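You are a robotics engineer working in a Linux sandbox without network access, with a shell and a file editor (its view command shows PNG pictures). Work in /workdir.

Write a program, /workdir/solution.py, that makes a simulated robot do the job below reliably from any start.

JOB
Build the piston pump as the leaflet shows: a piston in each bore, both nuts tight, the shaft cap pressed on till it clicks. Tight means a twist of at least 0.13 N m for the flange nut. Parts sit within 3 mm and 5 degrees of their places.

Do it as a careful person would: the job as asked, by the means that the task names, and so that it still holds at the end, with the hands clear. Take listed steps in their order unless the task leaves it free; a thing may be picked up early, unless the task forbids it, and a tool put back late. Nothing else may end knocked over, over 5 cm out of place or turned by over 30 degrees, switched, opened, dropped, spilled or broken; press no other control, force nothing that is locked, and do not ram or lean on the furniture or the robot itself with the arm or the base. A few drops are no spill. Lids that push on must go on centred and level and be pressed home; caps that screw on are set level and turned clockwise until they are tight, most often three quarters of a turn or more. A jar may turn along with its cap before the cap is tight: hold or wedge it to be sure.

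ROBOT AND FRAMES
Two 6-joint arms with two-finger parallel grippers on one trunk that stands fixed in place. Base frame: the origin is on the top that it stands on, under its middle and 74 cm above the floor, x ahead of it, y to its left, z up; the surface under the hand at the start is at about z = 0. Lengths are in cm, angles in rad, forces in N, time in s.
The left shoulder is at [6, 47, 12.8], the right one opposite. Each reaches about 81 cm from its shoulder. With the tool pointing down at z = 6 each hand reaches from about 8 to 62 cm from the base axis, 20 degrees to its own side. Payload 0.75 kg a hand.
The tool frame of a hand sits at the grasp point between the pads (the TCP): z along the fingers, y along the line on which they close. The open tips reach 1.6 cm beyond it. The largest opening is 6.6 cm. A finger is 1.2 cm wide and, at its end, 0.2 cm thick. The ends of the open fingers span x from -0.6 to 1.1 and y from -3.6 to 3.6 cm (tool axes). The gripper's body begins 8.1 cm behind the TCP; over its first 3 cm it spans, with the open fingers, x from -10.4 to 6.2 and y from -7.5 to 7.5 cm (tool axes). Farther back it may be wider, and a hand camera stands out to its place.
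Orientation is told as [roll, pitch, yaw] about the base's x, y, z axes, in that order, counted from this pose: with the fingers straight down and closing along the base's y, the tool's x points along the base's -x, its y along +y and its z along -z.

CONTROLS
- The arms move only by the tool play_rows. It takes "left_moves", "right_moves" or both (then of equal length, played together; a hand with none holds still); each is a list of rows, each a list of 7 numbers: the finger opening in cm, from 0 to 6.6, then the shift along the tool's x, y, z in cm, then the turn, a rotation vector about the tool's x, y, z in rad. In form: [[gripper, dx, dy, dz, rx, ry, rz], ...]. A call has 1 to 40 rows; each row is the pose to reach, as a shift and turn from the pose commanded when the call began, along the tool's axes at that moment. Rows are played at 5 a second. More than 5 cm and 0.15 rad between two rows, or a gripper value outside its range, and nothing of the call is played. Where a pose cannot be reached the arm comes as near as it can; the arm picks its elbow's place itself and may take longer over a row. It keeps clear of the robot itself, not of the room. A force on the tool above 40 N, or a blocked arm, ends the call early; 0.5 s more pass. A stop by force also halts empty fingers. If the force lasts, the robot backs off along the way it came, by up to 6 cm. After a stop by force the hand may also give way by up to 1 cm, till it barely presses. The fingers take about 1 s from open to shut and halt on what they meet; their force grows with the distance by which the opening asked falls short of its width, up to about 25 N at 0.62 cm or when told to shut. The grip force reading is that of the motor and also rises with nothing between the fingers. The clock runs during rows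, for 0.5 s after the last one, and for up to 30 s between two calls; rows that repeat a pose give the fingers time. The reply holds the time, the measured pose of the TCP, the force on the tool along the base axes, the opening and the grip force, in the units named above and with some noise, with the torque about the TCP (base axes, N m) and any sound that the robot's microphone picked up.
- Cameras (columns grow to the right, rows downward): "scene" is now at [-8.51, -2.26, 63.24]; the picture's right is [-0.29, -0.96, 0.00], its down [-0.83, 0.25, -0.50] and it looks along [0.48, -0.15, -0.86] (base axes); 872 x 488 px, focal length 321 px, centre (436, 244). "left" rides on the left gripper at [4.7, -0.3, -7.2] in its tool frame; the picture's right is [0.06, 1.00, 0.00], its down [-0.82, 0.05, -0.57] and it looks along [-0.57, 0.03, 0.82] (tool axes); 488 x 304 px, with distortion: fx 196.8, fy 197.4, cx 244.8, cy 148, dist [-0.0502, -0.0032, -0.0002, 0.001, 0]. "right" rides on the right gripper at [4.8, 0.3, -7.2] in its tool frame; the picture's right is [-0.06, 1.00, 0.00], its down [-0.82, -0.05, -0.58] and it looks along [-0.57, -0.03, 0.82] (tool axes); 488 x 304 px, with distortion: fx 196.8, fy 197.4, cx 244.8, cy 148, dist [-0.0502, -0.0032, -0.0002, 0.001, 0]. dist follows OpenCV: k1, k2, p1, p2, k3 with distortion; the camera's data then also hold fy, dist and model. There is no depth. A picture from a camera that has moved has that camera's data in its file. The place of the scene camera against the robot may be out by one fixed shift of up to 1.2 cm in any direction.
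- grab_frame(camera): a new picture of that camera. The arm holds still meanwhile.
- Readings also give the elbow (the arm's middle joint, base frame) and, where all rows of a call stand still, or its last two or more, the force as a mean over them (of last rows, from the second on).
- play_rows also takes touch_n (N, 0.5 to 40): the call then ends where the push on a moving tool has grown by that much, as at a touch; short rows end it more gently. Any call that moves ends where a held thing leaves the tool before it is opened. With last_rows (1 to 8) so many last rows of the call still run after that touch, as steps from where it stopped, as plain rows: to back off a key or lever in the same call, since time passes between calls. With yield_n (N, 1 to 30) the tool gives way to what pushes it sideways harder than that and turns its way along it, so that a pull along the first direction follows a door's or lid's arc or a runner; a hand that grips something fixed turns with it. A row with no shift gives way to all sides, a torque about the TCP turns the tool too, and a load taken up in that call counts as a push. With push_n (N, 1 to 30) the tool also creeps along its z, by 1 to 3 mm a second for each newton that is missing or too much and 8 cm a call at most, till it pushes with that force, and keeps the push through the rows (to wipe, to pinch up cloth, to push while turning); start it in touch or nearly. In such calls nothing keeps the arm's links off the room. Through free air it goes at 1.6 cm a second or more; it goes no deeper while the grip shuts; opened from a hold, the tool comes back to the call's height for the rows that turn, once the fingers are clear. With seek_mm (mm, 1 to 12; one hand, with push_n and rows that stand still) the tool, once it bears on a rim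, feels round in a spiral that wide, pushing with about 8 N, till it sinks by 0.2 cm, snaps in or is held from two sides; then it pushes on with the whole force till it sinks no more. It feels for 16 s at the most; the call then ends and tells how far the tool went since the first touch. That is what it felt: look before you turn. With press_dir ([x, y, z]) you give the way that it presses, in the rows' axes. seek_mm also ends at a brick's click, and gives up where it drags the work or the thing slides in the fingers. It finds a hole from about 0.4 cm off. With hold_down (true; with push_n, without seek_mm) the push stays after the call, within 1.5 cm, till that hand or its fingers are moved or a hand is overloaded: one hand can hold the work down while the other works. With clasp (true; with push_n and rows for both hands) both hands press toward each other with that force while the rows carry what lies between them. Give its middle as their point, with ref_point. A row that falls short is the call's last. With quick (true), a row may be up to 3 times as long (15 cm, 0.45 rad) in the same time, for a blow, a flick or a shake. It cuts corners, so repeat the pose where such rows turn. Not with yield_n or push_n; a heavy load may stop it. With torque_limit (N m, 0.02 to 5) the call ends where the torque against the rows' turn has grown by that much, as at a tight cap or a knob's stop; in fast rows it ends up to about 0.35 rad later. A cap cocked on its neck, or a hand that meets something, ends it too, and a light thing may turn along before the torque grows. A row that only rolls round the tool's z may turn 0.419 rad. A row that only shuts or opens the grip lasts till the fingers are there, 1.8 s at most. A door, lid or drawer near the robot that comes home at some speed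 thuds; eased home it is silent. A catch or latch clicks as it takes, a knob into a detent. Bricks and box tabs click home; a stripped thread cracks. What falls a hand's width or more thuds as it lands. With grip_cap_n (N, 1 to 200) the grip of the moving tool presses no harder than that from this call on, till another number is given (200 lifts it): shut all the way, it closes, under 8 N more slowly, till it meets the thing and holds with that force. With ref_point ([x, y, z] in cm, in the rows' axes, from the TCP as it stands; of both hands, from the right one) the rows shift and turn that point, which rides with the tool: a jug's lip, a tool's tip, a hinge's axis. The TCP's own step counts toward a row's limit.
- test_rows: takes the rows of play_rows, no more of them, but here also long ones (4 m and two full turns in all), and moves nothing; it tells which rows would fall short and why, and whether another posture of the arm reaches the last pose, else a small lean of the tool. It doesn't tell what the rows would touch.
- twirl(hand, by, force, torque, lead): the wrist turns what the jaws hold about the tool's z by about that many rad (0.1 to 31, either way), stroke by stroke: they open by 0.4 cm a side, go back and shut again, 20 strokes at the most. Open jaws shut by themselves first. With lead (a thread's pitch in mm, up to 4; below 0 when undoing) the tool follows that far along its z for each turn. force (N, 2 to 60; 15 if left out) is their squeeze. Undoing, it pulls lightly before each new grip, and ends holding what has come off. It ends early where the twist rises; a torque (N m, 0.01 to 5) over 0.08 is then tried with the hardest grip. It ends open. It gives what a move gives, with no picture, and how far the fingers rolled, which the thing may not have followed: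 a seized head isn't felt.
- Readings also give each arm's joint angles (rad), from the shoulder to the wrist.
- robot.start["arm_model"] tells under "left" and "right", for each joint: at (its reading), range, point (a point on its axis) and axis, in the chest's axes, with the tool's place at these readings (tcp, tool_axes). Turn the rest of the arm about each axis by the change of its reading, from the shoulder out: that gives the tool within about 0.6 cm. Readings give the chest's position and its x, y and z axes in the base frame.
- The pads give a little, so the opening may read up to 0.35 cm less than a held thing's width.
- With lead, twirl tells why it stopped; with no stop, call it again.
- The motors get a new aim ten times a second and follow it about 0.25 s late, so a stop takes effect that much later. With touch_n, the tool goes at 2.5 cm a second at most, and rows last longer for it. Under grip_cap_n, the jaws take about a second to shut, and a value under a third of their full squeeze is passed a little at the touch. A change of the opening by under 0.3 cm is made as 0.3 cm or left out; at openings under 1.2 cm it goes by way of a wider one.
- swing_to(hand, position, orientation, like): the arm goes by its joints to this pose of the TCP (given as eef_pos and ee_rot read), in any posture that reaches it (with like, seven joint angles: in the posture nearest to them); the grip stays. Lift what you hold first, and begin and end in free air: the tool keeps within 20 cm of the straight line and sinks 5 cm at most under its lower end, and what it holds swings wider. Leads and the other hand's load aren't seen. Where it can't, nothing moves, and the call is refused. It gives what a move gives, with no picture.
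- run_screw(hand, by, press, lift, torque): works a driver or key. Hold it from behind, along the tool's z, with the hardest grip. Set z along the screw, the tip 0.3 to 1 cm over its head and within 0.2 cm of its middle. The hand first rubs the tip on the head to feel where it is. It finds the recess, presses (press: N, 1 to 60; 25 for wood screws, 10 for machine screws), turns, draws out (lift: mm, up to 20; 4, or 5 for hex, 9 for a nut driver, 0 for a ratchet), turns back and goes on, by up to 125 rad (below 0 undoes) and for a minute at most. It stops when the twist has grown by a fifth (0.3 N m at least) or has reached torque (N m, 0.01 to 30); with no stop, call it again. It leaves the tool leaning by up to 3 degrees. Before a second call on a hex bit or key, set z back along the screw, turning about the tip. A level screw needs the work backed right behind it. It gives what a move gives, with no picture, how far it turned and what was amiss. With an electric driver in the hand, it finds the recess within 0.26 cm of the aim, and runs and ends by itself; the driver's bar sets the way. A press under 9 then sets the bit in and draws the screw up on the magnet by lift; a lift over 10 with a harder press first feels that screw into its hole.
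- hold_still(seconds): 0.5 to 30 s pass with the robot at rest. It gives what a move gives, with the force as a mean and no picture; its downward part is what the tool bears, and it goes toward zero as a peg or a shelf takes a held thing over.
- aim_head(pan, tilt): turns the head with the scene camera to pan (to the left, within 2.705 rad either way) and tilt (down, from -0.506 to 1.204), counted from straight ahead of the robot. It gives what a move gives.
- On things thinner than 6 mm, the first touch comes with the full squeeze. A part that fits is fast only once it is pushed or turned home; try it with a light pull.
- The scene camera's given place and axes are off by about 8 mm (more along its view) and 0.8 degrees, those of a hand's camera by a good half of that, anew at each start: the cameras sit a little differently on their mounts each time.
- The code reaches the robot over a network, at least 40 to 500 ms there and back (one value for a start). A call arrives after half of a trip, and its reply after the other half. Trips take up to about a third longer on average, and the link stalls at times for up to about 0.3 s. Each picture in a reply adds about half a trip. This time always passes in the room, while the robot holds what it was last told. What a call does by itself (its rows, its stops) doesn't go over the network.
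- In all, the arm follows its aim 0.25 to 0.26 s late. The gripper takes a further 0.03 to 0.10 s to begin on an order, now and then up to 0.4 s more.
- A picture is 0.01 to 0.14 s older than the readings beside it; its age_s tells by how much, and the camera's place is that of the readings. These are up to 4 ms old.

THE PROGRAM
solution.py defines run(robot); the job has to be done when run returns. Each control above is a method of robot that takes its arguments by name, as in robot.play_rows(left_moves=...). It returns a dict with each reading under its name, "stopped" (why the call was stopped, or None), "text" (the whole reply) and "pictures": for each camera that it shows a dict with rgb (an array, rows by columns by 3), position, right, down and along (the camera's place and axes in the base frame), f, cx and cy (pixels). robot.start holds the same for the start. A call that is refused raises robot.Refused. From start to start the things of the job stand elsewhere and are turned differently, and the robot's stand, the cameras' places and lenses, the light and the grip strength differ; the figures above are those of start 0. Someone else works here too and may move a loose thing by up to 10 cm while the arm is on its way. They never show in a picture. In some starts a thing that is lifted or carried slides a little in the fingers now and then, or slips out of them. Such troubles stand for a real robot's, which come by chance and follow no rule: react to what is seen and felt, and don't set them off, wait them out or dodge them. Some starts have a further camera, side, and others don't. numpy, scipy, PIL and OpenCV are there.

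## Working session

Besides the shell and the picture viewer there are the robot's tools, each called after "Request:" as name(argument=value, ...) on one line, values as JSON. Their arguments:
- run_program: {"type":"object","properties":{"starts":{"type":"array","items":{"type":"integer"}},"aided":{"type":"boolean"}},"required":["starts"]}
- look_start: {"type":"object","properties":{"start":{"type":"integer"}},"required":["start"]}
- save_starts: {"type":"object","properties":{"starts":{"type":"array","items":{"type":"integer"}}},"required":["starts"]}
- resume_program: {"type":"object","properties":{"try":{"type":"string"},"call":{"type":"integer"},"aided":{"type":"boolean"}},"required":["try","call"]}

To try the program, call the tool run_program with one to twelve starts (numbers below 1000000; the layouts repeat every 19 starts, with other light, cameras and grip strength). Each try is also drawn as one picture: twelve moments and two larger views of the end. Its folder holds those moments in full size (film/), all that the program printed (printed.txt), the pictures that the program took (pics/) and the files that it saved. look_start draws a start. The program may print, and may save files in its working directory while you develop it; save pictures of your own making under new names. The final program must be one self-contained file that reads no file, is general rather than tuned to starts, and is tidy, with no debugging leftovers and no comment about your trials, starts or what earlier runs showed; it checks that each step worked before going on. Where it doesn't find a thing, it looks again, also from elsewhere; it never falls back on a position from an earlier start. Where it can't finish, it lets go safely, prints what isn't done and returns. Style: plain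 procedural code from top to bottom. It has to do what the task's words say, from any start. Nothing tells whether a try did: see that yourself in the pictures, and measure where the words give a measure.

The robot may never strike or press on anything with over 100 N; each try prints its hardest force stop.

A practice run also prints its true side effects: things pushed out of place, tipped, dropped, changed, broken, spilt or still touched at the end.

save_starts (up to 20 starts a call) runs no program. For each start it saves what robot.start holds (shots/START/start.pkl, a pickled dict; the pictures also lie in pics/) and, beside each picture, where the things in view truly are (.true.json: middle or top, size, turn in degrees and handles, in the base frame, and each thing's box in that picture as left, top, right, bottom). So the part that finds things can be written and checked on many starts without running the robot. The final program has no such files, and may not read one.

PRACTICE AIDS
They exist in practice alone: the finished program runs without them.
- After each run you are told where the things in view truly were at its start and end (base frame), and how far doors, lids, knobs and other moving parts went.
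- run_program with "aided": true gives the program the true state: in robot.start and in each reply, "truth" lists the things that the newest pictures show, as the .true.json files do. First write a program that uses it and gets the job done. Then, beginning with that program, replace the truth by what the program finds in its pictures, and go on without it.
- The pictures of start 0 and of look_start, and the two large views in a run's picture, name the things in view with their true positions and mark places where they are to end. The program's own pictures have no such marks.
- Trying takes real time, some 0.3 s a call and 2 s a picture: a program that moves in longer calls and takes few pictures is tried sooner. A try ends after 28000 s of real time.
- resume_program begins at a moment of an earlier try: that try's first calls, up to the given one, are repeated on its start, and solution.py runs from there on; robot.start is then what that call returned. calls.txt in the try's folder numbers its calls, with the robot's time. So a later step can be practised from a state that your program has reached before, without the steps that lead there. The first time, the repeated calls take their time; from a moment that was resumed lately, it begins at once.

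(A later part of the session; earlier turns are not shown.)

View /tmp/m.jpg

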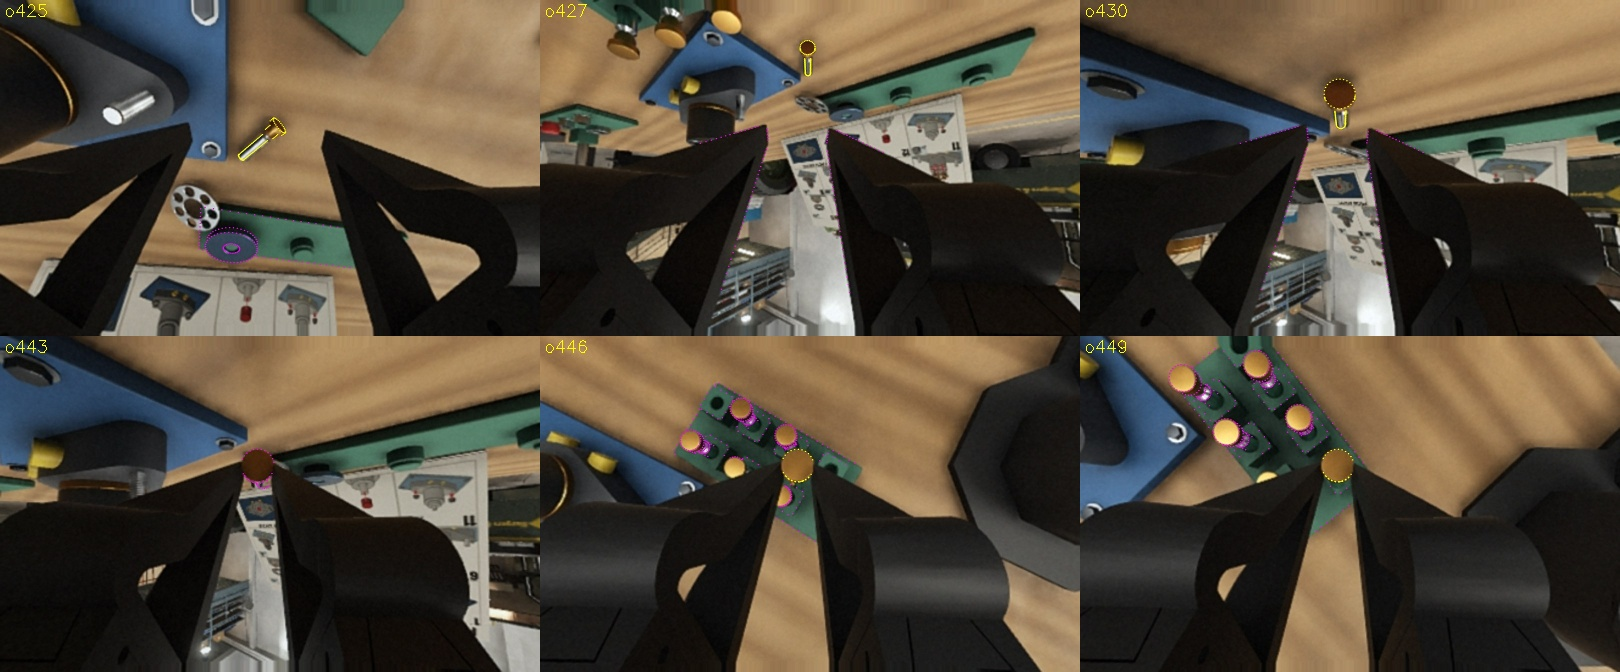

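```bash
cd /workdir/dev; cat > /tmp/a9.py <<'E'
import glob,re,numpy as np
for f in sorted(glob.glob('/workdir/runs/0[5678]*_start*/trace.txt')):
    L=open(f).read().split('\n')
    for k,l in enumerate(L):
        m=re.match(r'TAKE (.*) (left|right) tilt ([\d.]+) \[(.*)\]',l)
        if m and float(m[3])>0.65 and m[3] not in('0.75','0.90'):
            hold=put=end=''; st=0
            for x in L[k+1:k+200]:
                if x.strip().startswith('hold') and not hold: hold=re.sub(' +',' ',x.strip())[5:]
                if x.startswith('PUT'): put=x.split('[')[0][4+len(m[1]):]
                if 'STOPPED' in x and 'force' in x: st+=1
                if 'MISHAP' in x: end='M'+x[x.index('['):x.index(']')+1]; break
                if x.strip().startswith('rests'): end='ok'; break
            p=np.array([float(x) for x in m[4].split()]); r=np.hypot(p[0]-6,p[1]-47*(1 if m[2]=='left' else -1))
            print(f.split('/')[3][1:].replace('_start',' ').ljust(7),m[1],m[2][0],m[3],'r%.0f z%.1f'%(r,p[2]),hold[:28],put,end,'STOP%d'%st if st else '')
E
python3 /tmp/a9.py
```

```text
61 38   shaft l 1.60 r53 z0.8 True [-7.83 -0.04 -1.19 -0.   M[] 
61 38   shaft r 0.85 r45 z1.1   M['carry', 'take', 'check_place'] 
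61 38   shaft r 0.85 r45 z1.1   M['carry', 'take', 'check_place'] 
61 38   shaft r 0.85 r45 z1.1   M['carry', 'take', 'check_place'] 
61 38   shaft r 1.00 r45 z1.0 True [-6.59 -0.03 -5.42 -0.0  shaft rack  ok 
61 40   piston 5 r 1.90 r55 z0.7 True [ 3.99 -0.02 0.11 -2.55  M[] 
61 40   piston 5 r 1.00 r43 z0.7 True [-3.96 0.05 -3.75 0.01   piston rack  ok 
61 50   piston 3 l 1.00 r45 z0.5 False [-4.09 0.01 -3.69 0.07  piston rack  ok 
66 63   bearing r 1.60 r44 z3.3   M['install', 'stand_up', 'take'] 
68 86   piston 4 l 1.60 r42 z0.7 True [ 0.57 0. -1.41 -2.28 0  M[] 
68 86   piston 4 l 1.60 r39 z0.6 True [ 4.17 0.02 -1.15 2.25   M[] 
68 86   piston 4 l 0.85 r44 z0.7 True [ 2.79 0.17 -4.53 1.2 -  piston rack  ok 
74 102  bearing l 0.85 r55 z2.7   M['hand_over', 'carry', 'take'] 
74 102  bearing l 1.90 r56 z4.2   M['stand_up', 'bring_out', 'take'] 
74 102  bearing l 1.90 r45 z1.9   M['stand_up', 'bring_out', 'take'] 
74 102  bearing l 1.90 r44 z3.5   M['stand_up', 'bring_out', 'take'] 
74 102  bearing l 1.90 r47 z2.8   M['stand_up', 'bring_out', 'take'] 
74 102  bearing l 1.60 r47 z2.7   M['stand_up', 'bring_out', 'take'] 
74 102  bearing l 1.90 r45 z3.3   M['stand_up', 'bring_out', 'take'] 
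74 102  bearing l 1.90 r34 z1.2   M['stand_up', 'bring_out', 'take'] 
74 102  bearing l 1.90 r38 z4.0   M['stand_up', 'bring_out', 'take'] 
74 102  bearing l 1.90 r44 z2.3   M['stand_up', 'bring_out', 'take'] 
74 102  bearing l 1.00 r39 z2.7   M['hand_over', 'carry', 'take'] 
74 102  bearing l 1.60 r41 z3.6   M['stand_up', 'bring_out', 'take'] 
74 102  bearing l 1.30 r43 z3.2   M['stand_up', 'bring_out', 'take'] 
74 102  bearing l 1.90 r33 z1.8   M['stand_up', 'bring_out', 'take'] 
74 91   piston 4 r 1.60 r25 z0.7 False [-4.88 0.02 -1.1 0. 1.  M[] 
74 91   piston 4 l 0.70 r37 z0.6 True [ 2.32 0.04 -4.93 1.01   piston rack  ok 
74 91   piston 4 l 0.85 r33 z0.6 True [ 2.95 0.01 -4.37 -1.26  piston rack  ok 
75 120  shaft r 1.90 r57 z1.0 True [-3.97 -0.01 -0.07 0. 1  M[] 
75 120  shaft l 0.85 r57 z1.0 True [-5.9 0.04 -6.16 0. 0.8  shaft rack  ok 
80 121  bearing r 1.00 r36 z3.5   M['hand_over', 'carry', 'take'] STOP1
80 121  bearing r 1.60 r30 z2.1   M['stand_up', 'bring_out', 'take'] 
80 121  bearing r 1.60 r31 z1.5   M['stand_up', 'bring_out', 'take'] 
80 121  bearing r 0.70 r40 z4.3   M['hand_over', 'carry', 'take'] 
80 121  bearing r 1.60 r41 z1.6   M['stand_up', 'bring_out', 'take'] 
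80 121  bearing r 1.00 r41 z1.4   M['hand_over', 'carry', 'take'] 
80 124  bearing l 1.90 r59 z0.9 True [ 0.96 -0.01 -0.55 -2.6  M[] 
80 124  bearing l 1.90 r34 z2.3   M['stand_up', 'bring_out', 'take'] 
80 124  bearing l 1.90 r34 z1.6   M['stand_up', 'bring_out', 'take'] 
80 124  bearing l 0.85 r43 z1.5 True [-0.9 -0.01 -1.7 0.15 0  None  M['travel', 'follow', 'send'] 
80 124  bearing r 0.70 r53 z3.0   M['hand_over', 'carry', 'take'] 
80 124  bearing r 1.90 r48 z2.9   M['stand_up', 'bring_out', 'take'] 
80 124  bearing r 1.90 r50 z1.8   M['stand_up', 'bring_out', 'take'] 
80 124  bearing r 0.70 r46 z1.7 True [ 0.12 -0.01 -1.7 -0.95  None  M['travel', 'follow', 'send'] 
80 124  bearing r 0.85 r53 z2.2   M['hand_over', 'carry', 'take'] STOP1
84 143  piston 1 l 1.60 r52 z0.7 True [ 0.55 -0.01 -1.3 2.24   M[] 
84 143  piston 1 l 1.60 r26 z0.7 True [ 4.14 -0.04 -1.4 2.17   M[] 
84 143  piston 1 l 1.60 r22 z0.7 True [ 4.1 -0.16 -1.41 2.18   M[] 
84 143  piston 1 l 1.60 r22 z0.6 True [ 4.18 -0.1 -1.14 2.2 -  M[] 
84 143  piston 1 l 1.30 r20 z0.6   M['stand_up', 'bring_out', 'take'] 
84 143  piston 1 l 1.90 r21 z0.6 True [ 3.93 -0.06 0.07 2.48   M[] 
84 143  piston 1 l 1.90 r19 z0.6 True [ 3.95 -0.09 -0.05 2.48  M[] 
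84 143  piston 1 l 1.60 r19 z0.6 True [ 0.55 -0.01 -1.32 2.26  M[] 
84 143  piston 1 l 1.60 r37 z0.6 True [ 2.16 -0.03 -1.45 2.24  M[] 
84 143  piston 1 l 0.70 r42 z0.7 True [ 2.02 0.27 -5.12 0.96   piston rack  M['lower', 'follow', 'send'] STOP4
84 143  piston 1 l 0.70 r25 z2.0   M['stand_up', 'carry', 'take'] 
84 143  piston 1 l 1.60 r20 z0.6 True [ 4.21 -0.04 -1.22 -2.2  M[] 
84 143  piston 1 l 1.00 r26 z1.9   M['stand_up', 'carry', 'take'] 
84 143  piston 1 l 1.60 r21 z0.6 True [ 4.16 -0.12 -1.43 2.17  M[] 
```

```bash
cd /workdir/dev; ls; wc -l src/*.py; cat src/g_work.py
```

```text
crop.py
d1.py
d10.py
d2.py
d3.py
d4.py
d5.py
d6.py
d7.py
d8.py
d9.py
dl.py
e1.py
e10.py
e11.py
e12.py
e13.py
e14.py
e15.py
e16.py
e17.py
e18.py
e19.py
e2.py
e20.py
e21.py
e22.py
e23.py
e24.py
e25.py
e26.py
e27.py
e28.py
e29.py
e3.py
e30.py
e31.py
e32.py
e33.py
e34.py
e35.py
e36.py
e37.py
e38.py
e39.py
e40.py
e41.py
e42.py
e43.py
e44.py
e45.py
e46.py
ed.py
f1.py
f2.py
g1.py
g2.py
g20.py
g21.py
g22.py
g3.py
g4.py
g5.py
g6.py
g7.py
g8.py
g9.py
h1.py
h2.py
harness.py
holds.py
ins.py
k1.py
k2.py
k3.py
k4.py
k5.py
kin.py
lib.py
mc.py
mk.sh
mont.py
o1.py
o2.py
o3.py
o4.py
o5.py
o6.py
o7.py
off.py
p.json
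p1.py
p10.py
p11.py
p12.py
p13.py
p14.py
p15.py
p16.py
p17.py
p18.py
p19.py
p2.py
p20.py
p21.py
p22.py
p23.py
p3.py
p4.py
p5.py
p6.py
p7.py
p8.py
p9.py
pd.py
pw.py
q1.py
q2.py
q3.py
q4.py
q5.py
q6.py
r1.py
r10.py
r11.py
r12.py
r13.py
r14.py
r2.py
r3.py
r4.py
r5.py
r6.py
r7.py
r8.py
r9.py
redo.py
redo_r.py
replay.py
res.py
res2.py
rot.py
s1.py
s2.py
s3.py
s4.py
src
src_v1
src_v10
src_v11
src_v12
src_v13
src_v14
src_v15
src_v16
src_v17
src_v18
src_v2
src_v3
src_v4
src_v5
src_v6
src_v7
src_v8
src_v9
stat2.py
stat3.py
t1.py
t10.py
t11.py
t2.py
t20.py
t3.py
t4.py
t5.py
t6.py
tr.sh
u1.py
und.py
upto.py
v1.py
v2.py
v3.py
v4.py
v5.py
x1.py
x2.py
x3.py
x4.py
xlib.py
   244 src/a_geometry.py
   311 src/b_arm.py
   249 src/c_vision.py
   233 src/d_find.py
   314 src/e_plan.py
   325 src/f_search.py
   419 src/g_work.py
   171 src/h_special.py
    53 src/i_main.py
  2319 total
# ---------------------------------------------------------------- taking and putting

IN_GRIP = np.array([0.05, 0.03, 0.06, 0.012, 0.03, 0.015])
SAGGED = (0.03, 0.03, 0.6, 0.005, 0.005, 0.005)
SLID = (0.03, 0.03, 2.0, 0.01, 0.01, 0.01)
SLIPPED = (0.3, 0.03, 0.5, 0.02, 0.2, 0.06)
IN_PLACE = np.array([0.05, 0.05, 0.03, 0.008, 0.008, 0.03])
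ASKEW = (0.25, 0.25, 0.4, 0.08, 0.08, 0.1)
PLAY = {'shaft': (0.5, 0.5, 1, 2.5, 2.5, 1), 'piston': (1.5, 1.5, 2, 8, 8, 0.1), 'nut': (1, 1, 2, 3, 3, 3)}
# How far the loose parts of the pump may shift whenever it is touched.
WOBBLE = {'barrel': (0.025, 0.025, 0, 0, 0, 0.015), 'collar': (0.02, 0.02, 0, 0, 0, 0),
          'retainer': (0.025, 0.025, 0, 0.004, 0.004, 0.06), 'shaft': (0.025, 0.025, 0, 0.005, 0.005, 0.015)}
# How far a part is pushed past what stops it.
OVERSHOOT = {'valve plate': 0.7, 'thrust plate': 0.7, 'piston': 1.15, 'bearing': 2.6, 'nut': 0.8, 'cap': 2.0}
# How far a part may be left to slide down its guide by itself.
DROPS = {'thrust plate': 0.5}
# The opening at which the fingertips press the bearing on either side of the shaft, and the lean at which it wedges.
STRADDLE, COCKED = 2.3, 0.15
SOCKETS = {'piston rack': 1.8, 'shaft rack': 2.8}
# Where to aim, try after try, ahead and aside of a seat: the camera tells least well how far ahead a part is.
RETRIES = ((0, 0), (-0.1, 0), (0.1, 0), (0, 0.1), (0, -0.1), (-0.2, 0), (0.2, 0))
# A place for a part: what carries it, its pose on that, the height over it at which it meets the first rim, and the
# height at which it is let go if it is then pressed or screwed home.
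Seat = namedtuple('Seat', 'carrier pose gate release', defaults=[0])


def resting_pose(name):
    pose = pose_of(name)
    return pose if lean_of(pose) > 0.12 else levelled(pose)


def seat_pose(seat):
    return levelled(pose_of(seat.carrier)) @ seat.pose


def off_seat(name, seat):
    return inv(seat.pose) @ relative(name, seat.carrier)[0]


def tops_of(names):
    return np.array([moved(pose_of(name), np.array([0, 0, part_of(name).height])) for name in names])


def on_pump(name):
    return name in BODIES and BODIES[name]['parent'] in ('base', 'barrel')


def refit_round(view, seat):
    """Fits what carries a seat, and on the pump also the parts that guide the next ones."""
    if seat.carrier in RACKS:
        track(view, seat.carrier, NUDGED)
    else:
        guides = 'retainer' if on_pump('retainer') else 'collar', 'barrel', 'shaft', 'housing'
        for name in ('base', *filter(on_pump, guides)):
            # Without its tip, the shaft's flanks say next to nothing about how it leans.
            if name != 'shaft' or visible_edges(view, name)[0][:, 2].max(initial=0) > 10.7:
                fit(view, name, 0.5)


def loosen_pump():
    for name in filter(on_pump, WOBBLE):
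        loosen(name, WOBBLE[name])


def check_place(hand, name):
    """Makes sure that a part still stands where it was seen."""
    view, parent = look(hand), BODIES[name]['parent']
    fit(view, hand + ' fingers')
    if parent in RACKS and visible_edges(view, parent)[1] > 0.2 and not track(view, parent, NUDGED):
        raise Mishap(parent)
    if not track(view, name, NUDGED * (0.4 if parent else 1)) and not has_toppled(name):
        raise Mishap(name)


def check_hold(name, share, seat=None):
    """Sees how a part sits in the fingers, and where it is against its seat."""
    view, pose = look(BODIES[name]['parent']), pose_of(name)
    if seat:
        refit_round(view, seat)
    pads = inv(BODIES[name]['pose']) @ frame(TIP - (0, 0, part_of(name).depth))
    loosen(name, about(pads, IN_GRIP * share))
    shifts = [about(inv(pose) @ frame(pose[:3, 3]), SAGGED), about(pads, SLIPPED)]
    return track(view, name, *shifts, *[SLID] * (name == 'shaft'))


def take(name, hand, grip):
    arm, part = ARMS[hand], part_of(name)

    def above(height):
        return raised(resting_pose(name) @ grip, height)
    clear = 1.3 if is_lying(pose_of(name)) else part.height - part.pinch + part.depth
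    arm['opening'], STATE['aimed'] = part.opening, above(0)
    # A tilted hand has to stand back to see the part.
    height, pointing = max(clear + 3.2, SAFE_HEIGHT - moved(above(0), TIP)[2]), above(0)[:3, 2]
    back = max(0, height / -pointing[2] - 4 / (norm(pointing[:2]) + 1e-6)) * (above(0)[2, 0] < 0)
    travel(hand, frame(pointing * (-back, -back, 0)) @ above(height))
    check_place(hand, name)
    if back:
        travel(hand, above(clear + 3.2))
    use_trim(hand, 'take', BODIES[name]['parent'] or name)
    dive(hand, above(clear + 1.0), TIP)
    check_place(hand, name)
    line_up(hand, above(0.08), TIP, 0.11, max(2.2, clear + 1))
    set_grip(hand, 0)
    if abs(arm['width'] + 0.1 - part.width) > 0.33:
        raise Mishap(name)
    held = inv(pose_of(hand)) @ pose_of(name)
    place_body(name, hand, frame((0, -moved(held, np.array([0, 0, part.pinch]))[1], 0)) @ held, np.zeros(6))
    arm['held'] = name
    STATE['stock'].discard(name)
    if strain(name, hand, pose_of(hand)) > 2.5:
        heave(hand)
    else:
        slide(hand, raised(pose_of(hand), 4.0), 1.0)
    check_hold(name, 1)


def aim(name, seat, height):
    """The tool's pose that holds a part this high over its seat, in line with what guides it there."""
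    pose = raised(seat_pose(seat), height)
    if seat.carrier == 'barrel' and on_pump('shaft'):
        shaft = pose_of('shaft')
        pose[:2, 3] = (shaft[:3, 3] + shaft[:3, 2] * min(10.8, pose[2, 3] - shaft[2, 3]))[:2]
    elif seat.carrier == 'barrel' and name == 'retainer':
        pose[:2, 3] = pose_of('collar')[:2, 3]
    elif seat.carrier == 'barrel' and kind_of(name) == 'piston':
        holes = moved(pose_of('retainer'), np.array([(*polar(BORE_CIRCLE, k * TURN / 7), 0.4) for k in range(7)]))
        pose[:2, 3] += 0.7 * (holes[norm(holes - pose[:3, 3], axis=1).argmin()] - pose[:3, 3])[:2]
    return pose @ inv(BODIES[name]['pose'])


def foot_of(name):
    return BODIES[name]['pose'][:3, 3]


def retainer_tilt(name):
    """The retainer rocks on its collar under the lightest touch, so its tilt tells when a piston bears on it."""
    view, cov = look(BODIES[name]['parent']), STATE['cov'].copy()
    x, y = relative(name, 'retainer')[0][:2, 3]
    pivot = upright(yaw=np.arctan2(y, x)) @ upright(1.49)
    loosen('retainer', about(pivot, (0.04, 0.04, 0.005, 0.02, 0.1, 0.03)))
    found = best_fit(view, 'retainer')
    STATE['cov'] = cov
    if found['merit'] < 0.4:
        return 1.0
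    return twist(inv(relative('retainer', view['camera'])[0] @ pivot) @ found['pose'] @ pivot)[4]


def stand_piston(name, seat):
    """Sets a piston's foot into the mouth of its hole. The arm's own creep does the last millimetres."""
    hand, goal = BODIES[name]['parent'], aim(name, seat, seat.release)
    outward = np.array([*polar(0.2, bearing_from(hand, goal[:3, 3])), 1])
    line_up(hand, frame(0.3 * outward) @ goal, foot_of(name), 0.055)
    for _ in range(10):
        height = -miss(hand, goal, foot_of(name))[2]
        if height < -0.06 or height < 0.14 and retainer_tilt(name) > 0.03:
            break
        wait(np.clip((height - 0.1) * 20, 1, 4))


def has_entered(name, seat, lean):
    """Whether a part is on its seat, or far enough in to be pressed or screwed home."""
    off, lead_in = off_seat(name, seat), 0.35 if name == 'bearing' else 0.55
    highest = max(seat.release + 0.33, min(seat.gate - lead_in, seat.release + 2.4) if seat.release else 0)
    return norm(off[:2, 3]) < 0.4 + 0.04 * (seat.pose @ off)[2, 3] and off[2, 3] < highest and lean_of(off) < lean


def bears_on_rim(name, seat, attempt):
    """Whether a flat part or a piston has landed on the rim. Pushing would only turn it in the fingers."""
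    sinks = {'piston': 0.18, 'bearing': 0.135 - 0.015 * attempt, **dict.fromkeys(RACKS['plate rack'], 0.27)}
    return seat.carrier and off_seat(name, seat)[2, 3] > seat.gate - sinks.get(kind_of(name), -np.inf)


def size_up(name, seat):
    """Brings a part over its seat for a look at both. The bearing is held a little past the shaft, whose tip it would hide."""
    travel(BODIES[name]['parent'], aim(name, seat, headroom(name, seat) + 3.0) @ frame((-2.0 * (name == 'bearing'), 0, 0)))
    check_hold(name, 0.25, seat)


def insert(name, seat):
    """Lines a part up over the first rim on its way, dives through it and goes on down."""
    hand, bottom, gripped = BODIES[name]['parent'], max(seat.release, 0.1), BODIES[name]['pose']
    # The arm gives way forward under load. That frees a ring that was aimed short, and jams one that went too far.
    short = {'piston': 0, 'retainer': 0, 'bearing': 0.07}.get(kind_of(name), 0.035)
    for attempt, (ahead, aside) in enumerate(RETRIES):
        offset = frame(about_z(bearing_from(hand, pose_of(name)[:3, 3])) @ (ahead - short, aside, 0))
        line_up(hand, offset @ aim(name, seat, seat.gate + 0.3), foot_of(name), 0.07 if seat.gate else 0.3)
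        entry = offset @ aim(name, seat, max(seat.gate - 0.6, bottom - 0.05))
        dive(hand, entry, foot_of(name), learn=False)
        for _ in range(3 * (name != 'bearing')):
            if bears_on_rim(name, seat, attempt):
                sway(hand, entry, foot_of(name))
        pushed = off_seat(name, seat)[2, 3] > bottom + 0.1 and name != 'retainer' and not bears_on_rim(name, seat, attempt)
        if pushed:
            overshoot = OVERSHOOT.get(kind_of(name), 1.2) * (1 + 0.08 * attempt)
            push_down(hand, offset @ aim(name, seat, bottom), foot_of(name), overshoot)
            ease(hand)
        sure = check_hold(name, 0.5) or off_seat(name, seat)[2, 3] < bottom + 0.2
        if sure and has_entered(name, seat._replace(pose=raised(seat.pose, DROPS.get(name, 0))), 0.15):
            return
        # A bearing that was pushed may have wedged. Pulled back, it would take the shaft along.
        if pushed and name == 'bearing':
            return
        slide(hand, raised(pose_of(hand), seat.gate + 1.2 - off_seat(name, seat)[2, 3]), 1.0)
        get_in_step(hand)
        loosen_pump()
        if not check_hold(name, 1, seat) or lean_of(inv(gripped) @ BODIES[name]['pose']) > 0.3:
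            break
        if name == 'bearing':
            size_up(name, seat)
    raise Mishap(name)


def let_go(hand, opening, rise):
    ARMS[hand]['held'], height = None, pose_of(hand)[2, 3]
    set_grip(hand, opening)
    slide(hand, raised(pose_of(hand), rise + max(0, height - pose_of(hand)[2, 3])), 1.0)


def headroom(name, seat):
    """How high over its seat a part has to come in: the housing passes over the whole shaft."""
    return 12.4 if name == 'housing' and seat.carrier else seat.gate


def check_rest(hand, name, seat):
    """Sees how a part has come to rest."""
    view = look(hand)
    if seat.carrier:
        fit(view, 'base' if on_pump(name) else seat.carrier, 0.5)
    seen = track(view, name, ASKEW)
    refit_round(view, seat)
    return seen and off_seat(name, seat)[2, 3] > -0.5


def put(name, seat):
    hand, entry = BODIES[name]['parent'], headroom(name, seat)
    STATE['aimed'] = None
    size_up(name, seat)
    STATE['aimed'] = aim(name, seat, seat.release)
    use_trim(hand, 'put', kind_of(name), seat.carrier)
    dive(hand, aim(name, seat, entry + 0.9), foot_of(name))
    check_hold(name, 0 if kind_of(name) == 'piston' else 0.25, seat)
    if entry > seat.gate:
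        lower(hand, aim(name, seat, seat.gate + 1.0), 0.6)
        check_hold(name, 0.25, seat)
    if kind_of(name) == 'piston' and seat.release > seat.gate - 0.5:
        stand_piston(name, seat)
    else:
        insert(name, seat)
    height = max(seat.release, off_seat(name, seat)[2, 3] - 0.15) if seat.release else 0
    doubt = IN_PLACE * PLAY.get(kind_of(name), 1) if seat.carrier else (0.3, 0.3, 0.02, 0.002, 0.002, 0.05)
    place_body(name, seat.carrier, raised(seat.pose, height), doubt)
    part = part_of(name)
    let_go(hand, part.opening, part.height - part.pinch + 3)
    loosen_pump()
    seen = seat.release or check_rest(hand, name, seat)
    if entry - height > 4.5:
        slide(hand, raised(pose_of(hand), entry - height - 2), 1.0)
    if not seen:
        raise Mishap(name)


def carry(name, seat):
    """Takes a part to a seat with one hand, if one can reach both. Tells whether it could."""
    cost, hand, grip, turn = plan_move(name, resting_pose(name), seat)
    if cost < np.inf:
        take(name, hand, grip)
        put(name, seat._replace(pose=seat.pose @ turn))
    return cost < np.inf


def free_spots(name):
    """Poses on the table with room round them. Those that are roomy and near to both arms come first."""
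    solids, corners, spots = obstacles([name])[1:], corners_of(name)[::3], []
    for position in grid(np.arange(14, 57, 3), np.arange(-42, 43, 3), (0,)):
        for yaw in (0, TURN / 4) if part_of(name).symmetry == 2 else (0,):
            spot = upright(*position, yaw)
            room = clearance(moved(spot, corners), solids)
            if norm(position) > 20 and room > 1.5:
                spots.append((max(range_from(hand, position) for hand in HANDS) - 4 * room, spot))
    return [spot for _, spot in sorted(spots, key=lambda spot: spot[0])]


def hand_over(name, seat):
    """Stands a part on the table, at the place from which it is taken on to its seat most easily. Tells whether it could."""
    ways = []
    for spot in free_spots(name):
        cost = plan_move(name, resting_pose(name), Seat(None, spot, 0))[0]
        cost += plan_move(name, spot, seat)[0] if cost < np.inf else 0
        ways += [(cost, spot)] if cost < np.inf else []
        if len(ways) == 6:
            break
    return bool(ways) and carry(name, Seat(None, min(ways, key=lambda way: way[0])[1], 0))


def rake(name):
    """Draws a fallen part that cannot be gripped toward the open table, with the tips of the shut fingers."""
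    if BODIES[name]['parent'] or name in STATE['stock']:
        return
    corners, solids = moved(pose_of(name), corners_of(name)), obstacles([name])[1:]
    way = max((np.array([*polar(3, angle), 0]) for angle in SPINS),
              key=lambda step: clearance(corners + step / 6, solids) + 0.3 * clearance(corners + step, solids))
    middle = middle_of(name, pose_of(name))
    top = corners[np.argsort(norm(corners - middle, axis=1))[:len(corners) // 3], 2].max()
    hand, (tool,) = easiest([[tool_pose((*middle[:2], top), heading, tilt) @ frame(-TIP)]
                             for heading in SPINS[::3] for tilt in NEAR_TILTS], 4, 0, [name])
    ARMS[hand]['opening'] = 0
    travel(hand, raised(tool, 4))
    use_trim(hand, 'rake')
    line_up(hand, raised(tool, 0.5), TIP, 0.15)
    lower(hand, raised(tool, -0.5))
    slide(hand, frame(way) @ raised(tool, -0.5), 0.5)
    slide(hand, raised(pose_of(hand), 3), 1.0)


def bring_out(name):
    """Brings a part that lies awkwardly into the open, gripped anywhere along it if it can be gripped at all."""
    source = pose_of(name)
    tools = [[source @ upright(z=-back) @ grip_on(name, source, spin, tilt)] for spin in SPINS
             for back in ((0, 2, 3.6) if kind_of(name) in SLIM else (0,)) for tilt in (-1.9, -1.6, -1.3, 1.3, 1.6, 1.9)]
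    try:
        hand, (tool,) = easiest(tools, 4, part_of(name).opening, [name])
    except Mishap:
        rake(name)
    else:
        take(name, hand, inv(source) @ tool)
    recover(name)


def stand_up(name, seat):
    """Stands a part up that has toppled: a slim one in its socket, any other on the table."""
    rack = rack_of(name)
    if kind_of(name) not in SLIM and hand_over(name, seat):
        lose(name)
    elif kind_of(name) not in SLIM or rack not in BODIES or not carry(name, Seat(rack, vacancies(name)[0], SOCKETS[rack])):
        bring_out(name)


def level(name, seat):
    """Rights a ring that has wedged askew on the shaft: one fingertip presses its high side until the other meets it too."""
    pose = pose_of(name)
    top, downhill = middle_of(name, pose) + (0, 0, part_of(name).height / 2), np.arctan2(pose[1, 2], pose[0, 2])
    hand, (tool,) = easiest([[tool_pose(top, downhill + side * turn, tilt) @ frame(-TIP)]
                             for side, turn, tilt in grid((1, -1), (1.25, 1.57, 1.9), TILTS)], 3.6, STRADDLE, [name])
    ARMS[hand]['opening'], on_base = STRADDLE, inv(pose_of('base')) @ tool
    travel(hand, raised(tool, 3.6))
    refit_round(look(hand), seat)
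    use_trim(hand, 'level')
    line_up(hand, raised(pose_of('base') @ on_base, 1.2), TIP, 0.1)
    push_down(hand, raised(pose_of('base') @ on_base, -0.3), TIP, 3.2)
    slide(hand, raised(pose_of(hand), top[2] + 3.6 - moved(pose_of(hand), TIP)[2]), 1.0)
    loosen_pump()
    lose(name)


def set_down(hand):
    """Sets what a hand holds on the table, as upright as the arm can hold it."""
    name, here = ARMS[hand]['held'], pose_of(hand)[:3, 3]
    solids, points = obstacles([name]), np.vstack([hull_points(ARMS[hand]['width'] + 1), held_points(hand)])
    tools = [tool_pose(spot[:3, 3], bearing_from(hand, spot[:3, 3]), tilt)
             for spot in free_spots(name)[::2] for tilt in (*FAR_TILTS, -0.3, -0.6, -0.8)]
    tools = [raised(tool, 0.1 - moved(tool, points)[:, 2].min()) for tool in tools]
    tool = min(tools, key=lambda tool: awkwardness(hand, tool, 3, points, solids) + 0.03 * norm(tool[:3, 3] - here)
               + 6 * lean_of(tool @ BODIES[name]['pose']))
    travel(hand, raised(tool, 4))
    use_trim(hand, 'set down')
    push_down(hand, tool, TIP, 0.7)
    ease(hand)


def recover(name):
    """Gets the hand clear after a mishap, and forgets the thing that it happened to."""
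    hand = STATE['busy'] or 'left'
    if STATE['aimed'] is not None:
        STATE['shunned'], STATE['aimed'] = STATE['shunned'] + [STATE['aimed']], None
    if ARMS[hand]['held'] and not has_let_slip(hand):
        try:
            set_down(hand)
        except Mishap:
            pass
    lose(name)
    if name in STATE['stock'] and rack_of(name):
        STATE['stock'].discard(name)
        lose(rack_of(name))
    let_go(hand, max(ARMS[hand]['opening'], min(OPEN, ARMS[hand]['width'] + 1.2)), 4.0)
    loosen_pump()


def is_seated(name, seat):
    turn = wrapped(yaw_of(off_seat(name, seat)), TURN / part_of(name).symmetry)
    turned = abs(turn) > {'valve plate': 0.055, 'retainer': 0.08}.get(name, TURN)
    lean = {'piston': 0.2, 'bearing': COCKED}.get(kind_of(name), 0.09)
    return on_pump(name) and not turned and has_entered(name, seat, lean)


def install(name, seat):
    """Brings a part to its seat, from wherever it is or gets to."""
    STATE['shunned'], finds = [], []
    for _ in range(14):
        try:
            if name not in BODIES:
                find(name, seat, [place for k, place in enumerate(finds) if is_near(place, finds[:k], 2)])
                finds += [] if BODIES[name]['parent'] else [middle_of(name, pose_of(name))]
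            if is_seated(name, seat):
                return
            if STATE['shunned'] and on_pump('shaft') and seat.carrier == 'barrel':
                refit_round(look_at(tops_of(['shaft'])[0], 6), seat)
            if is_lying(pose_of(name)):
                stand_up(name, seat)
            elif name == 'bearing' and on_pump(name) and lean_of(off_seat(name, seat)) >= COCKED:
                level(name, seat)
            elif not carry(name, seat) and not hand_over(name, seat):
                rake(name)
                recover(name)
        except Mishap as mishap:
            recover(mishap.args[0])
    raise Stuck(f'the {name} could not be brought to its place')
```

```bash
cd /workdir/dev; cat src/e_plan.py
```

```text
# ---------------------------------------------------------------- planning grips and ways

TIP = np.array([0.37, 0, 1.63])
TILTS = (0, 0.15, 0.3, 0.45, 0.6)
FAR_TILTS = (*TILTS, 0.75, 0.9)
NEAR_TILTS = (0, 0.15, -0.15, 0.3, -0.3, 0.45, -0.45)
RIGHTING_TILTS = (-0.7, 0.85, -0.85, 1.0)
SPINS = np.arange(ROUND) * TURN / ROUND
SAFE_HEIGHT = 12.5


def hull_points(opening):
    """Points all over the gripper, in the tool's frame."""
    points = [grid(np.linspace(-3, 3, 5), np.linspace(-7.5, 7.5, 13), (-8.1, -11)),
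              grid((-10.8, -8, -5.5), (-2.5, 0, 2.5), (-10.2, -12.5, -15)), grid((6.6, 4), (-1.5, 1.5), (-7.2, -10)),
              grid((-3, 3), (-3, 3), (-14, -17, -20, -23))]
    for back in (0, 0.5, 1, 1.7, 2.5, 3.3, 4.2, 5.2, 6.2, 7.4, 8.6):
        across = np.linspace(max(-0.122 - 0.366 * back, -2.5), 0.875 + 0.197 * back, 3 + int(back / 2))
        for side in (1, -1):
            points.append(grid(across, side * (opening / 2 + np.array([0.1 * back, 0.21 + 0.44 * back])), (TIP[2] - back,)))
    return np.vstack(points)


def held_points(hand):
    name = ARMS[hand]['held']
    return moved(BODIES[name]['pose'], edges_of(name, np.array([99, 0, 0]))[::3, :3])


def obstacles(without=()):
    """The solids of all things that stand in the room, with the table and the robot's own column and feet."""
    names = [name for name in BODIES if name not in without and BODIES[name]['parent'] not in HANDS]
    fixed = solid([(0, 0, 1, 0)]) + rod(5.5, 0, 3) + rod(3.5, 0, 70, -1)
    for arm in ARMS.values():
        fixed += rod(10.5, 0, 5, *arm['shoulder'][:2]) + rod(7.5, 0, 17, *arm['shoulder'][:2])
    return np.concatenate([pieces_of(fixed, 'solid'), solids_of(names, np.eye(4))])


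def clearance(points, solids):
    middle = points.mean(0)
    near = (solids[..., :3] @ middle - solids[..., 3]).max(1) < norm(points - middle, axis=1).max() + 4
    solids = solids[near].astype(np.float32)
    gaps = points.astype(np.float32) @ solids[..., :3].reshape(-1, 3).T - solids[..., 3].ravel()
    return gaps.reshape(len(points), -1, FACES).max(2).min(initial=4)


def arm_clearance(hand, q):
    """How far the forearm stays from the leaflet, the only thing that is tall enough to be in its way."""
    if 'leaflet' not in BODIES:
        return 4
    points = links(hand, q)[1]
    return clearance(np.linspace(points[2], points[3], 8), solids_of(['leaflet'], np.eye(4)) + (0, 0, 0, 3))


def is_lying(pose):
    return lean_of(pose) > 1


def grip_on(name, source, spin, tilt):
    """The tool's pose in the frame of the part that it grips. The fingertips stay off the table."""
    pinch, depth = part_of(name).pinch, part_of(name).depth
    if is_lying(source):
        depth = 0.4
    elif source[2, 3] < 1 or not BODIES[name]['parent']:
        depth = min(depth, pinch - 0.08)
    if kind_of(name) == 'nut':
        spin, pinch = spin + TURN / 12, pinch + 0.3 * abs(tilt) * (not is_lying(source))
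    return tool_pose((0, 0, pinch), spin, tilt) @ frame((0, 0, depth) - TIP)


def crowding(hand, tool):
    """By how many cm the hand is nearer to its own shoulder than the robot allows. Its wide side needs more room, and
    low down so do fingers that point outward."""
    outward = np.array([*polar(1, bearing_from(hand, tool[:3, 3])), 0])
    wide, pointing, low = abs(outward @ tool[:3, 1]), outward @ tool[:3, 2], np.clip((9 - tool[2, 3]) / 5, 0, 1)
    needed = 12.8 + 3.7 * wide + low * (1.5 + 1.6 * wide + max(22 * pointing, 5.5 * pointing))
    return max(0, needed - range_from(hand, tool[:3, 3]))


def awkwardness(hand, tool, rise, points, solids, slant=0.1):
    """The cost of working at a pose and straight above it: infinite if it is out of reach, if something is in the way or
    if the jaws slant too much. A pose at which something has just gone wrong costs more."""
    postures = [motor_angles(hand, raised(tool, height)) for height in (0, rise)]
    if not all(in_range(q, 0.06) for q in postures) or abs(tool[2, 1]) > slant:
        return np.inf
    gap = min(clearance(moved(raised(tool, height), points), solids) for height in (0, rise / 2, rise))
    cramped = clearance(moved(tool, points[points[:, 2] < -2]), solids)
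    if gap < -0.05 or min(arm_clearance(hand, q) for q in postures) < 0.5:
        return np.inf
    failures = sum(norm(twist(inv(tool) @ other) * (0.1, 0.1, 0.1, 1, 1, 1)) < 0.4 for other in STATE['shunned'])
    return (4 * max(0, 0.5 - gap) + 2 * max(0, 1.5 - cramped) + 3 * max(0, 1.0 - postures[1][2]) + 6 * crowding(hand, tool)
            + 0.15 * postures[0][5] ** 2 + 0.3 * abs(postures[0][3]) + 1.5 * failures)


def strain(name, hand, tool):
    """By how many cm a heavy part is too far out for the shoulder to raise it with ease."""
    return max(0, range_from(hand, moved(tool, np.array([0, 0, -11]))) - 52) * (name in ('barrel', 'housing'))


def easiest(choices, rise, opening, without, slant=0.1):
    """Of several lists of tool poses, the one that is easiest for one of the hands, with that hand."""
    solids, points = obstacles(without), hull_points(opening)
    costs = [(max(awkwardness(hand, tool, rise, points, solids, slant) + 8 * abs(tool[2, 1]) for tool in tools)
              + 4 * lean_of(tools[0] @ POINTING_DOWN) + 0.5 * (hand != STATE['busy']), hand, tools)
             for hand in HANDS for tools in choices]
    cost, hand, tools = min(costs, key=lambda choice: choice[0])
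    if cost == np.inf:
        raise Mishap(without[0])
    return hand, tools


def plan_move(name, source, seat):
    """The best way to take a part from a pose to a seat: the cost, the hand, the grip and the part's turn on the seat."""
    part, goal, rise = part_of(name), raised(seat_pose(seat), seat.release), headroom(name, seat) - seat.release + 2.6
    solids, points = obstacles([name]), hull_points(part.opening)
    lift = max(4, part.height - part.pinch + 3.3)
    turns = np.subtract.outer(np.arange(ROUND), np.arange(ROUND)) % (ROUND // part.symmetry)
    # A nut is best held by its flats, and the housing so that its ears do not hide the base from the camera.
    likings = {'nut': np.where(np.arange(ROUND) % 7, 2.5, 0), 'housing': 0.8 * np.abs(np.cos(SPINS))}
    liking = likings.get(None if is_lying(source) else kind_of(name), 0 * SPINS)
    best = np.inf, None, None, None
    near = min(range_from(hand, source[:3, 3]) for hand in HANDS) < 18
    for tilt in RIGHTING_TILTS if is_lying(source) else NEAR_TILTS if near else TILTS if seat.carrier else FAR_TILTS:
        # Tilted backward, the camera looks down along a slim part and can no longer tell where its foot is.
        tilting = abs(tilt) * (2 if tilt > 0 or is_lying(source) else 12 if kind_of(name) in SLIM else 3)
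        for hand in HANDS if best[0] > tilting else ():
            grips = [grip_on(name, source, spin, tilt) for spin in SPINS]
            taking = liking + [awkwardness(hand, source @ grip, lift, points, solids) + 0.4 * strain(name, hand, source @ grip)
                               for grip in grips]
            if min(taking) < best[0]:
                putting = [awkwardness(hand, goal @ grip, rise, points, solids) + 0.3 * strain(name, hand, goal @ grip) ** 2
                           if strain(name, hand, goal @ grip) < 3.5 else np.inf for grip in grips]
                costs = np.where((turns == 0) | (kind_of(name) == 'nut'), np.add.outer(taking, putting), np.inf) + tilting
                take, put = np.unravel_index(costs.argmin(), costs.shape)
                if costs[take, put] < best[0]:
                    best = costs[take, put], hand, grips[take], upright(yaw=SPINS[put] - SPINS[take])
    return best


def within_reach(hand, tool):
    """Joint angles for a pose; where it is too far or too high, with the fingers tilted away from the shoulder."""
    across = np.array([*polar(1, bearing_from(hand, tool[:3, 3]) - TURN / 4), 0])
    for tilt in np.arange(0, 1.2, 0.05):
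        q = motor_angles(hand, frame(tool[:3, 3], across * tilt) @ frame(-tool[:3, 3]) @ tool)
        if in_range(q, 0.08):
            break
    return np.clip(q, LOWEST + 0.08, HIGHEST - 0.08)


def through(postures):
    legs = [np.linspace(a, b, 2 + int(np.abs(b - a).max() / 0.04))[1:] for a, b in zip(postures, postures[1:])]
    return np.vstack([postures[0], *legs])


def way_to(hand, tool):
    """The lowest way to a pose that is clear of everything. A long way also passes over all that may have been moved."""
    arm = ARMS[hand]
    points, solids = hull_points(max(arm['opening'], arm['width'])), obstacles()
    if arm['held']:
        points = np.vstack([points, held_points(hand)])
    ends = pose_of(hand), tool
    lowest = 0 if norm((ends[0] - tool)[:2, 3]) < 5 else SAFE_HEIGHT + moved(tool, np.zeros(3))[2] - moved(tool, points)[:, 2].min()
    ways = []
    for height in [lowest] + [height for height in (12, 16, 20, 25, 31, 38, 45) if height > lowest]:
        for pull in (0, 0.35):
            vias = []
            for end in ends:
                inward = (arm['shoulder'] - end[:3, 3]) * (1, 1, 0) * pull * (range_from(hand, end[:3, 3]) > 34)
                high = raised(end, max(0, height - end[2, 3]))
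                vias.append([within_reach(hand, high), within_reach(hand, frame(inward) @ high)])
            path = through([arm['q'], *vias[0], *vias[1][::-1], within_reach(hand, tool)])
            tools = [true_tool(hand, q) for q in path]
            away = [min(norm(pose[:3, 3] - end[:3, 3]) for end in ends) for pose in tools]
            spare = min(min(clearance(moved(pose, points), solids), arm_clearance(hand, q)) - min(2.0, 0.3 * distance)
                        for pose, q, distance in zip(tools, path, away))
            if spare > 0:
                return path
            ways.append((spare, path))
    return max(ways, key=lambda way: way[0])[1]


def travel(hand, tool):
    """Goes from one pose in free air to another, after the other arm has made room."""
    arm, other = ARMS[hand], HANDS[hand == 'left']
    if STATE['busy'] == other:
        park(other)
    STATE['busy'] = hand
    for _ in range(3):
        get_in_step(hand)
        path = way_to(hand, tool)
        follow(hand, timed(hand, path, 3.0))
        short = norm((true_tool(hand, path[-1]) - pose_of(hand))[:3, 3])
        if short < 1.8:
            return
        arm['in step'] = False
        slide(hand, raised(pose_of(hand), 2))
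    if short > 5:
        raise Stuck(f'the {hand} arm is blocked')


def heave(hand):
    """Raises a part that is too heavy for the shoulder so far out: the elbow lifts it and the wrist draws it in first."""
    arm = ARMS[hand]
    for _ in range(70):
        q = arm['command'].copy()
        q[[1, 2, 4]] = arm['q'][1] - 0.09, max(0.35, 1.75 - 1.6 * arm['q'][1], q[2] - 0.2), min(q[4] + 0.22, 2.08)
        send(hand, np.linspace(arm['command'], q, 5)[1:])
        if arm['q'][1] < 0.55:
            break
    arm['in step'] = False


def park(hand):
    travel(hand, tool_pose(ARMS[hand]['shoulder'] * (1, 1, 0) + (26, 0, 36), 0))
    STATE['busy'] = None


# ---------------------------------------------------------------- fine moves
# Small moves stick and jerk. A dive from above, with shoulder, elbow and wrist all sliding, misses its aim by much the
# same amount each time, so the miss is learned and trimmed away. After a dive the arm creeps on downward, smoothly.

def miss(hand, goal, point):
    """How far a point that rides with the tool is from where the goal would have it."""
    return moved(goal, point) - moved(pose_of(hand), point)


def lift_angles(hand, q, point):
    """The change of the joints that lifts a point of the tool straight up by 1 cm."""
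    tool, points, axes = links(hand, q)
    motion = np.cross(axes, moved(tool, point) - points)
    change = np.array([0, -0.6, -1, 0, 0, 0])
    change[[0, 4]] = np.linalg.solve(motion[[0, 4], :2].T, -(change @ motion)[:2])
    return change / (change @ motion)[2]


def use_trim(hand, *place):
    """Goes on with the trim that was learned at this place."""
    arm = ARMS[hand]
    arm['trim'] = arm['trims'].setdefault(place, {'angles': np.zeros(6), 'dives': 0})
    arm['trim']['dives'] = min(arm['trim']['dives'], 2)


def dive(hand, goal, point, height=2.2, learn=True):
    """Comes down onto a pose from this height above it."""
    get_in_step(hand)
    arm, end = ARMS[hand], motor_angles(hand, goal)
    trim, lift = arm['trim'], lift_angles(hand, end, point)
    way = np.where(np.abs(lift) > 0.001, np.sign(lift), 0).astype(int)
    up, down = leads(hand, end)[[1 + way, 1 - way], np.arange(6)] + trim['angles']
    top = end + height * lift
    rising = timed(hand, straight(hand, pose_of(hand), true_tool(hand, top)), 1.3)
    falling = np.linspace(top, end, 2 + int(max(1, height / 0.8)))
    send(hand, [*(rising + up), top + up, *(falling + down)])
    if learn and arm['in step']:
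        trim['dives'] += 1
        trim['angles'] = np.clip(trim['angles'] + (end - arm['q']) / min(trim['dives'], 3), -0.03, 0.03)


def line_up(hand, goal, point, tolerance, height=2.2):
    """Dives onto a pose again and again until a point of the tool is where it should be."""
    for attempt in range(7):
        dive(hand, goal, point, height)
        if norm(miss(hand, goal, point) * (1, 1, 0.5)) < tolerance * (1 + attempt / 5):
            return True
    return False


def lower(hand, goal, speed=0.6):
    """Goes on straight down to a pose."""
    return follow(hand, timed(hand, straight(hand, pose_of(hand), goal), speed), ARMS[hand]['trim']['angles'])


def push_down(hand, goal, point, overshoot):
    """Goes down to a pose in steps and makes up for the arm's lag. The soft arm pushes with some 9 N for each cm that
    it is asked to go beyond what stops it, so the overshoot limits the force. Gives the height that is left."""
    aside, lag, stalls, height, clicks = np.zeros(3), 0, 0, -miss(hand, goal, point)[2], STATE['clicks']
    for _ in range(30):
        wanted = max(0, height - 0.8)
        depth = min(overshoot, height - wanted + lag)
        reply = lower(hand, frame(aside) @ raised(goal, height - depth), 0.4)
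        off = miss(hand, goal, point)
        gained, height = height + off[2], -off[2]
        stalls = stalls + 1 if gained < 0.05 else 0
        if height < 0.03 or stalls and depth == overshoot or stalls > 2 and height < 0.3:
            break
        if reply['stopped'] or STATE['clicks'] > clicks:
            break
        aside = np.clip(aside + 0.6 * off * (gained > 0.1), -0.3, 0.3) * (1, 1, 0)
        lag = np.clip(lag + 0.6 * (height - wanted) + 0.2 * (wanted == 0), 0, overshoot)
    return height


def ease(hand):
    """Takes the push off a part. Otherwise the hand would spring down as it opens."""
    lower(hand, raised(pose_of(hand), -0.08))


def sway(hand, goal, point):
    """Swings the arm to either side while the wrist draws a point in or out to its aim, so that a ring which bears
    lightly on a rim can find its way in."""
    arm, rows = ARMS[hand], np.arange(1, 23)
    swing = 0.16 / range_from(hand, goal[:3, 3]) + LEAD[1, 0]
    bend = -miss(hand, goal, point)[:2] @ polar(1, bearing_from(hand, goal[:3, 3])) / 21.6
    lead = (arm['command'] - arm['q'])[4]
    bend += np.sign(bend) * max(0, LEAD[1, 4] - np.sign(bend) * lead) * (abs(bend) > 0.002)
    commands = np.tile(arm['command'], (len(rows), 1))
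    commands[:, 0] += swing * np.interp(rows, (0, 5, 15, 22), (0, 1, -1, 0.4))
    commands[:, 4] += bend * np.minimum(1, rows / 5)
    send(hand, commands)


def wait(seconds):
    return note(STATE['robot'].hold_still(seconds=seconds))
```

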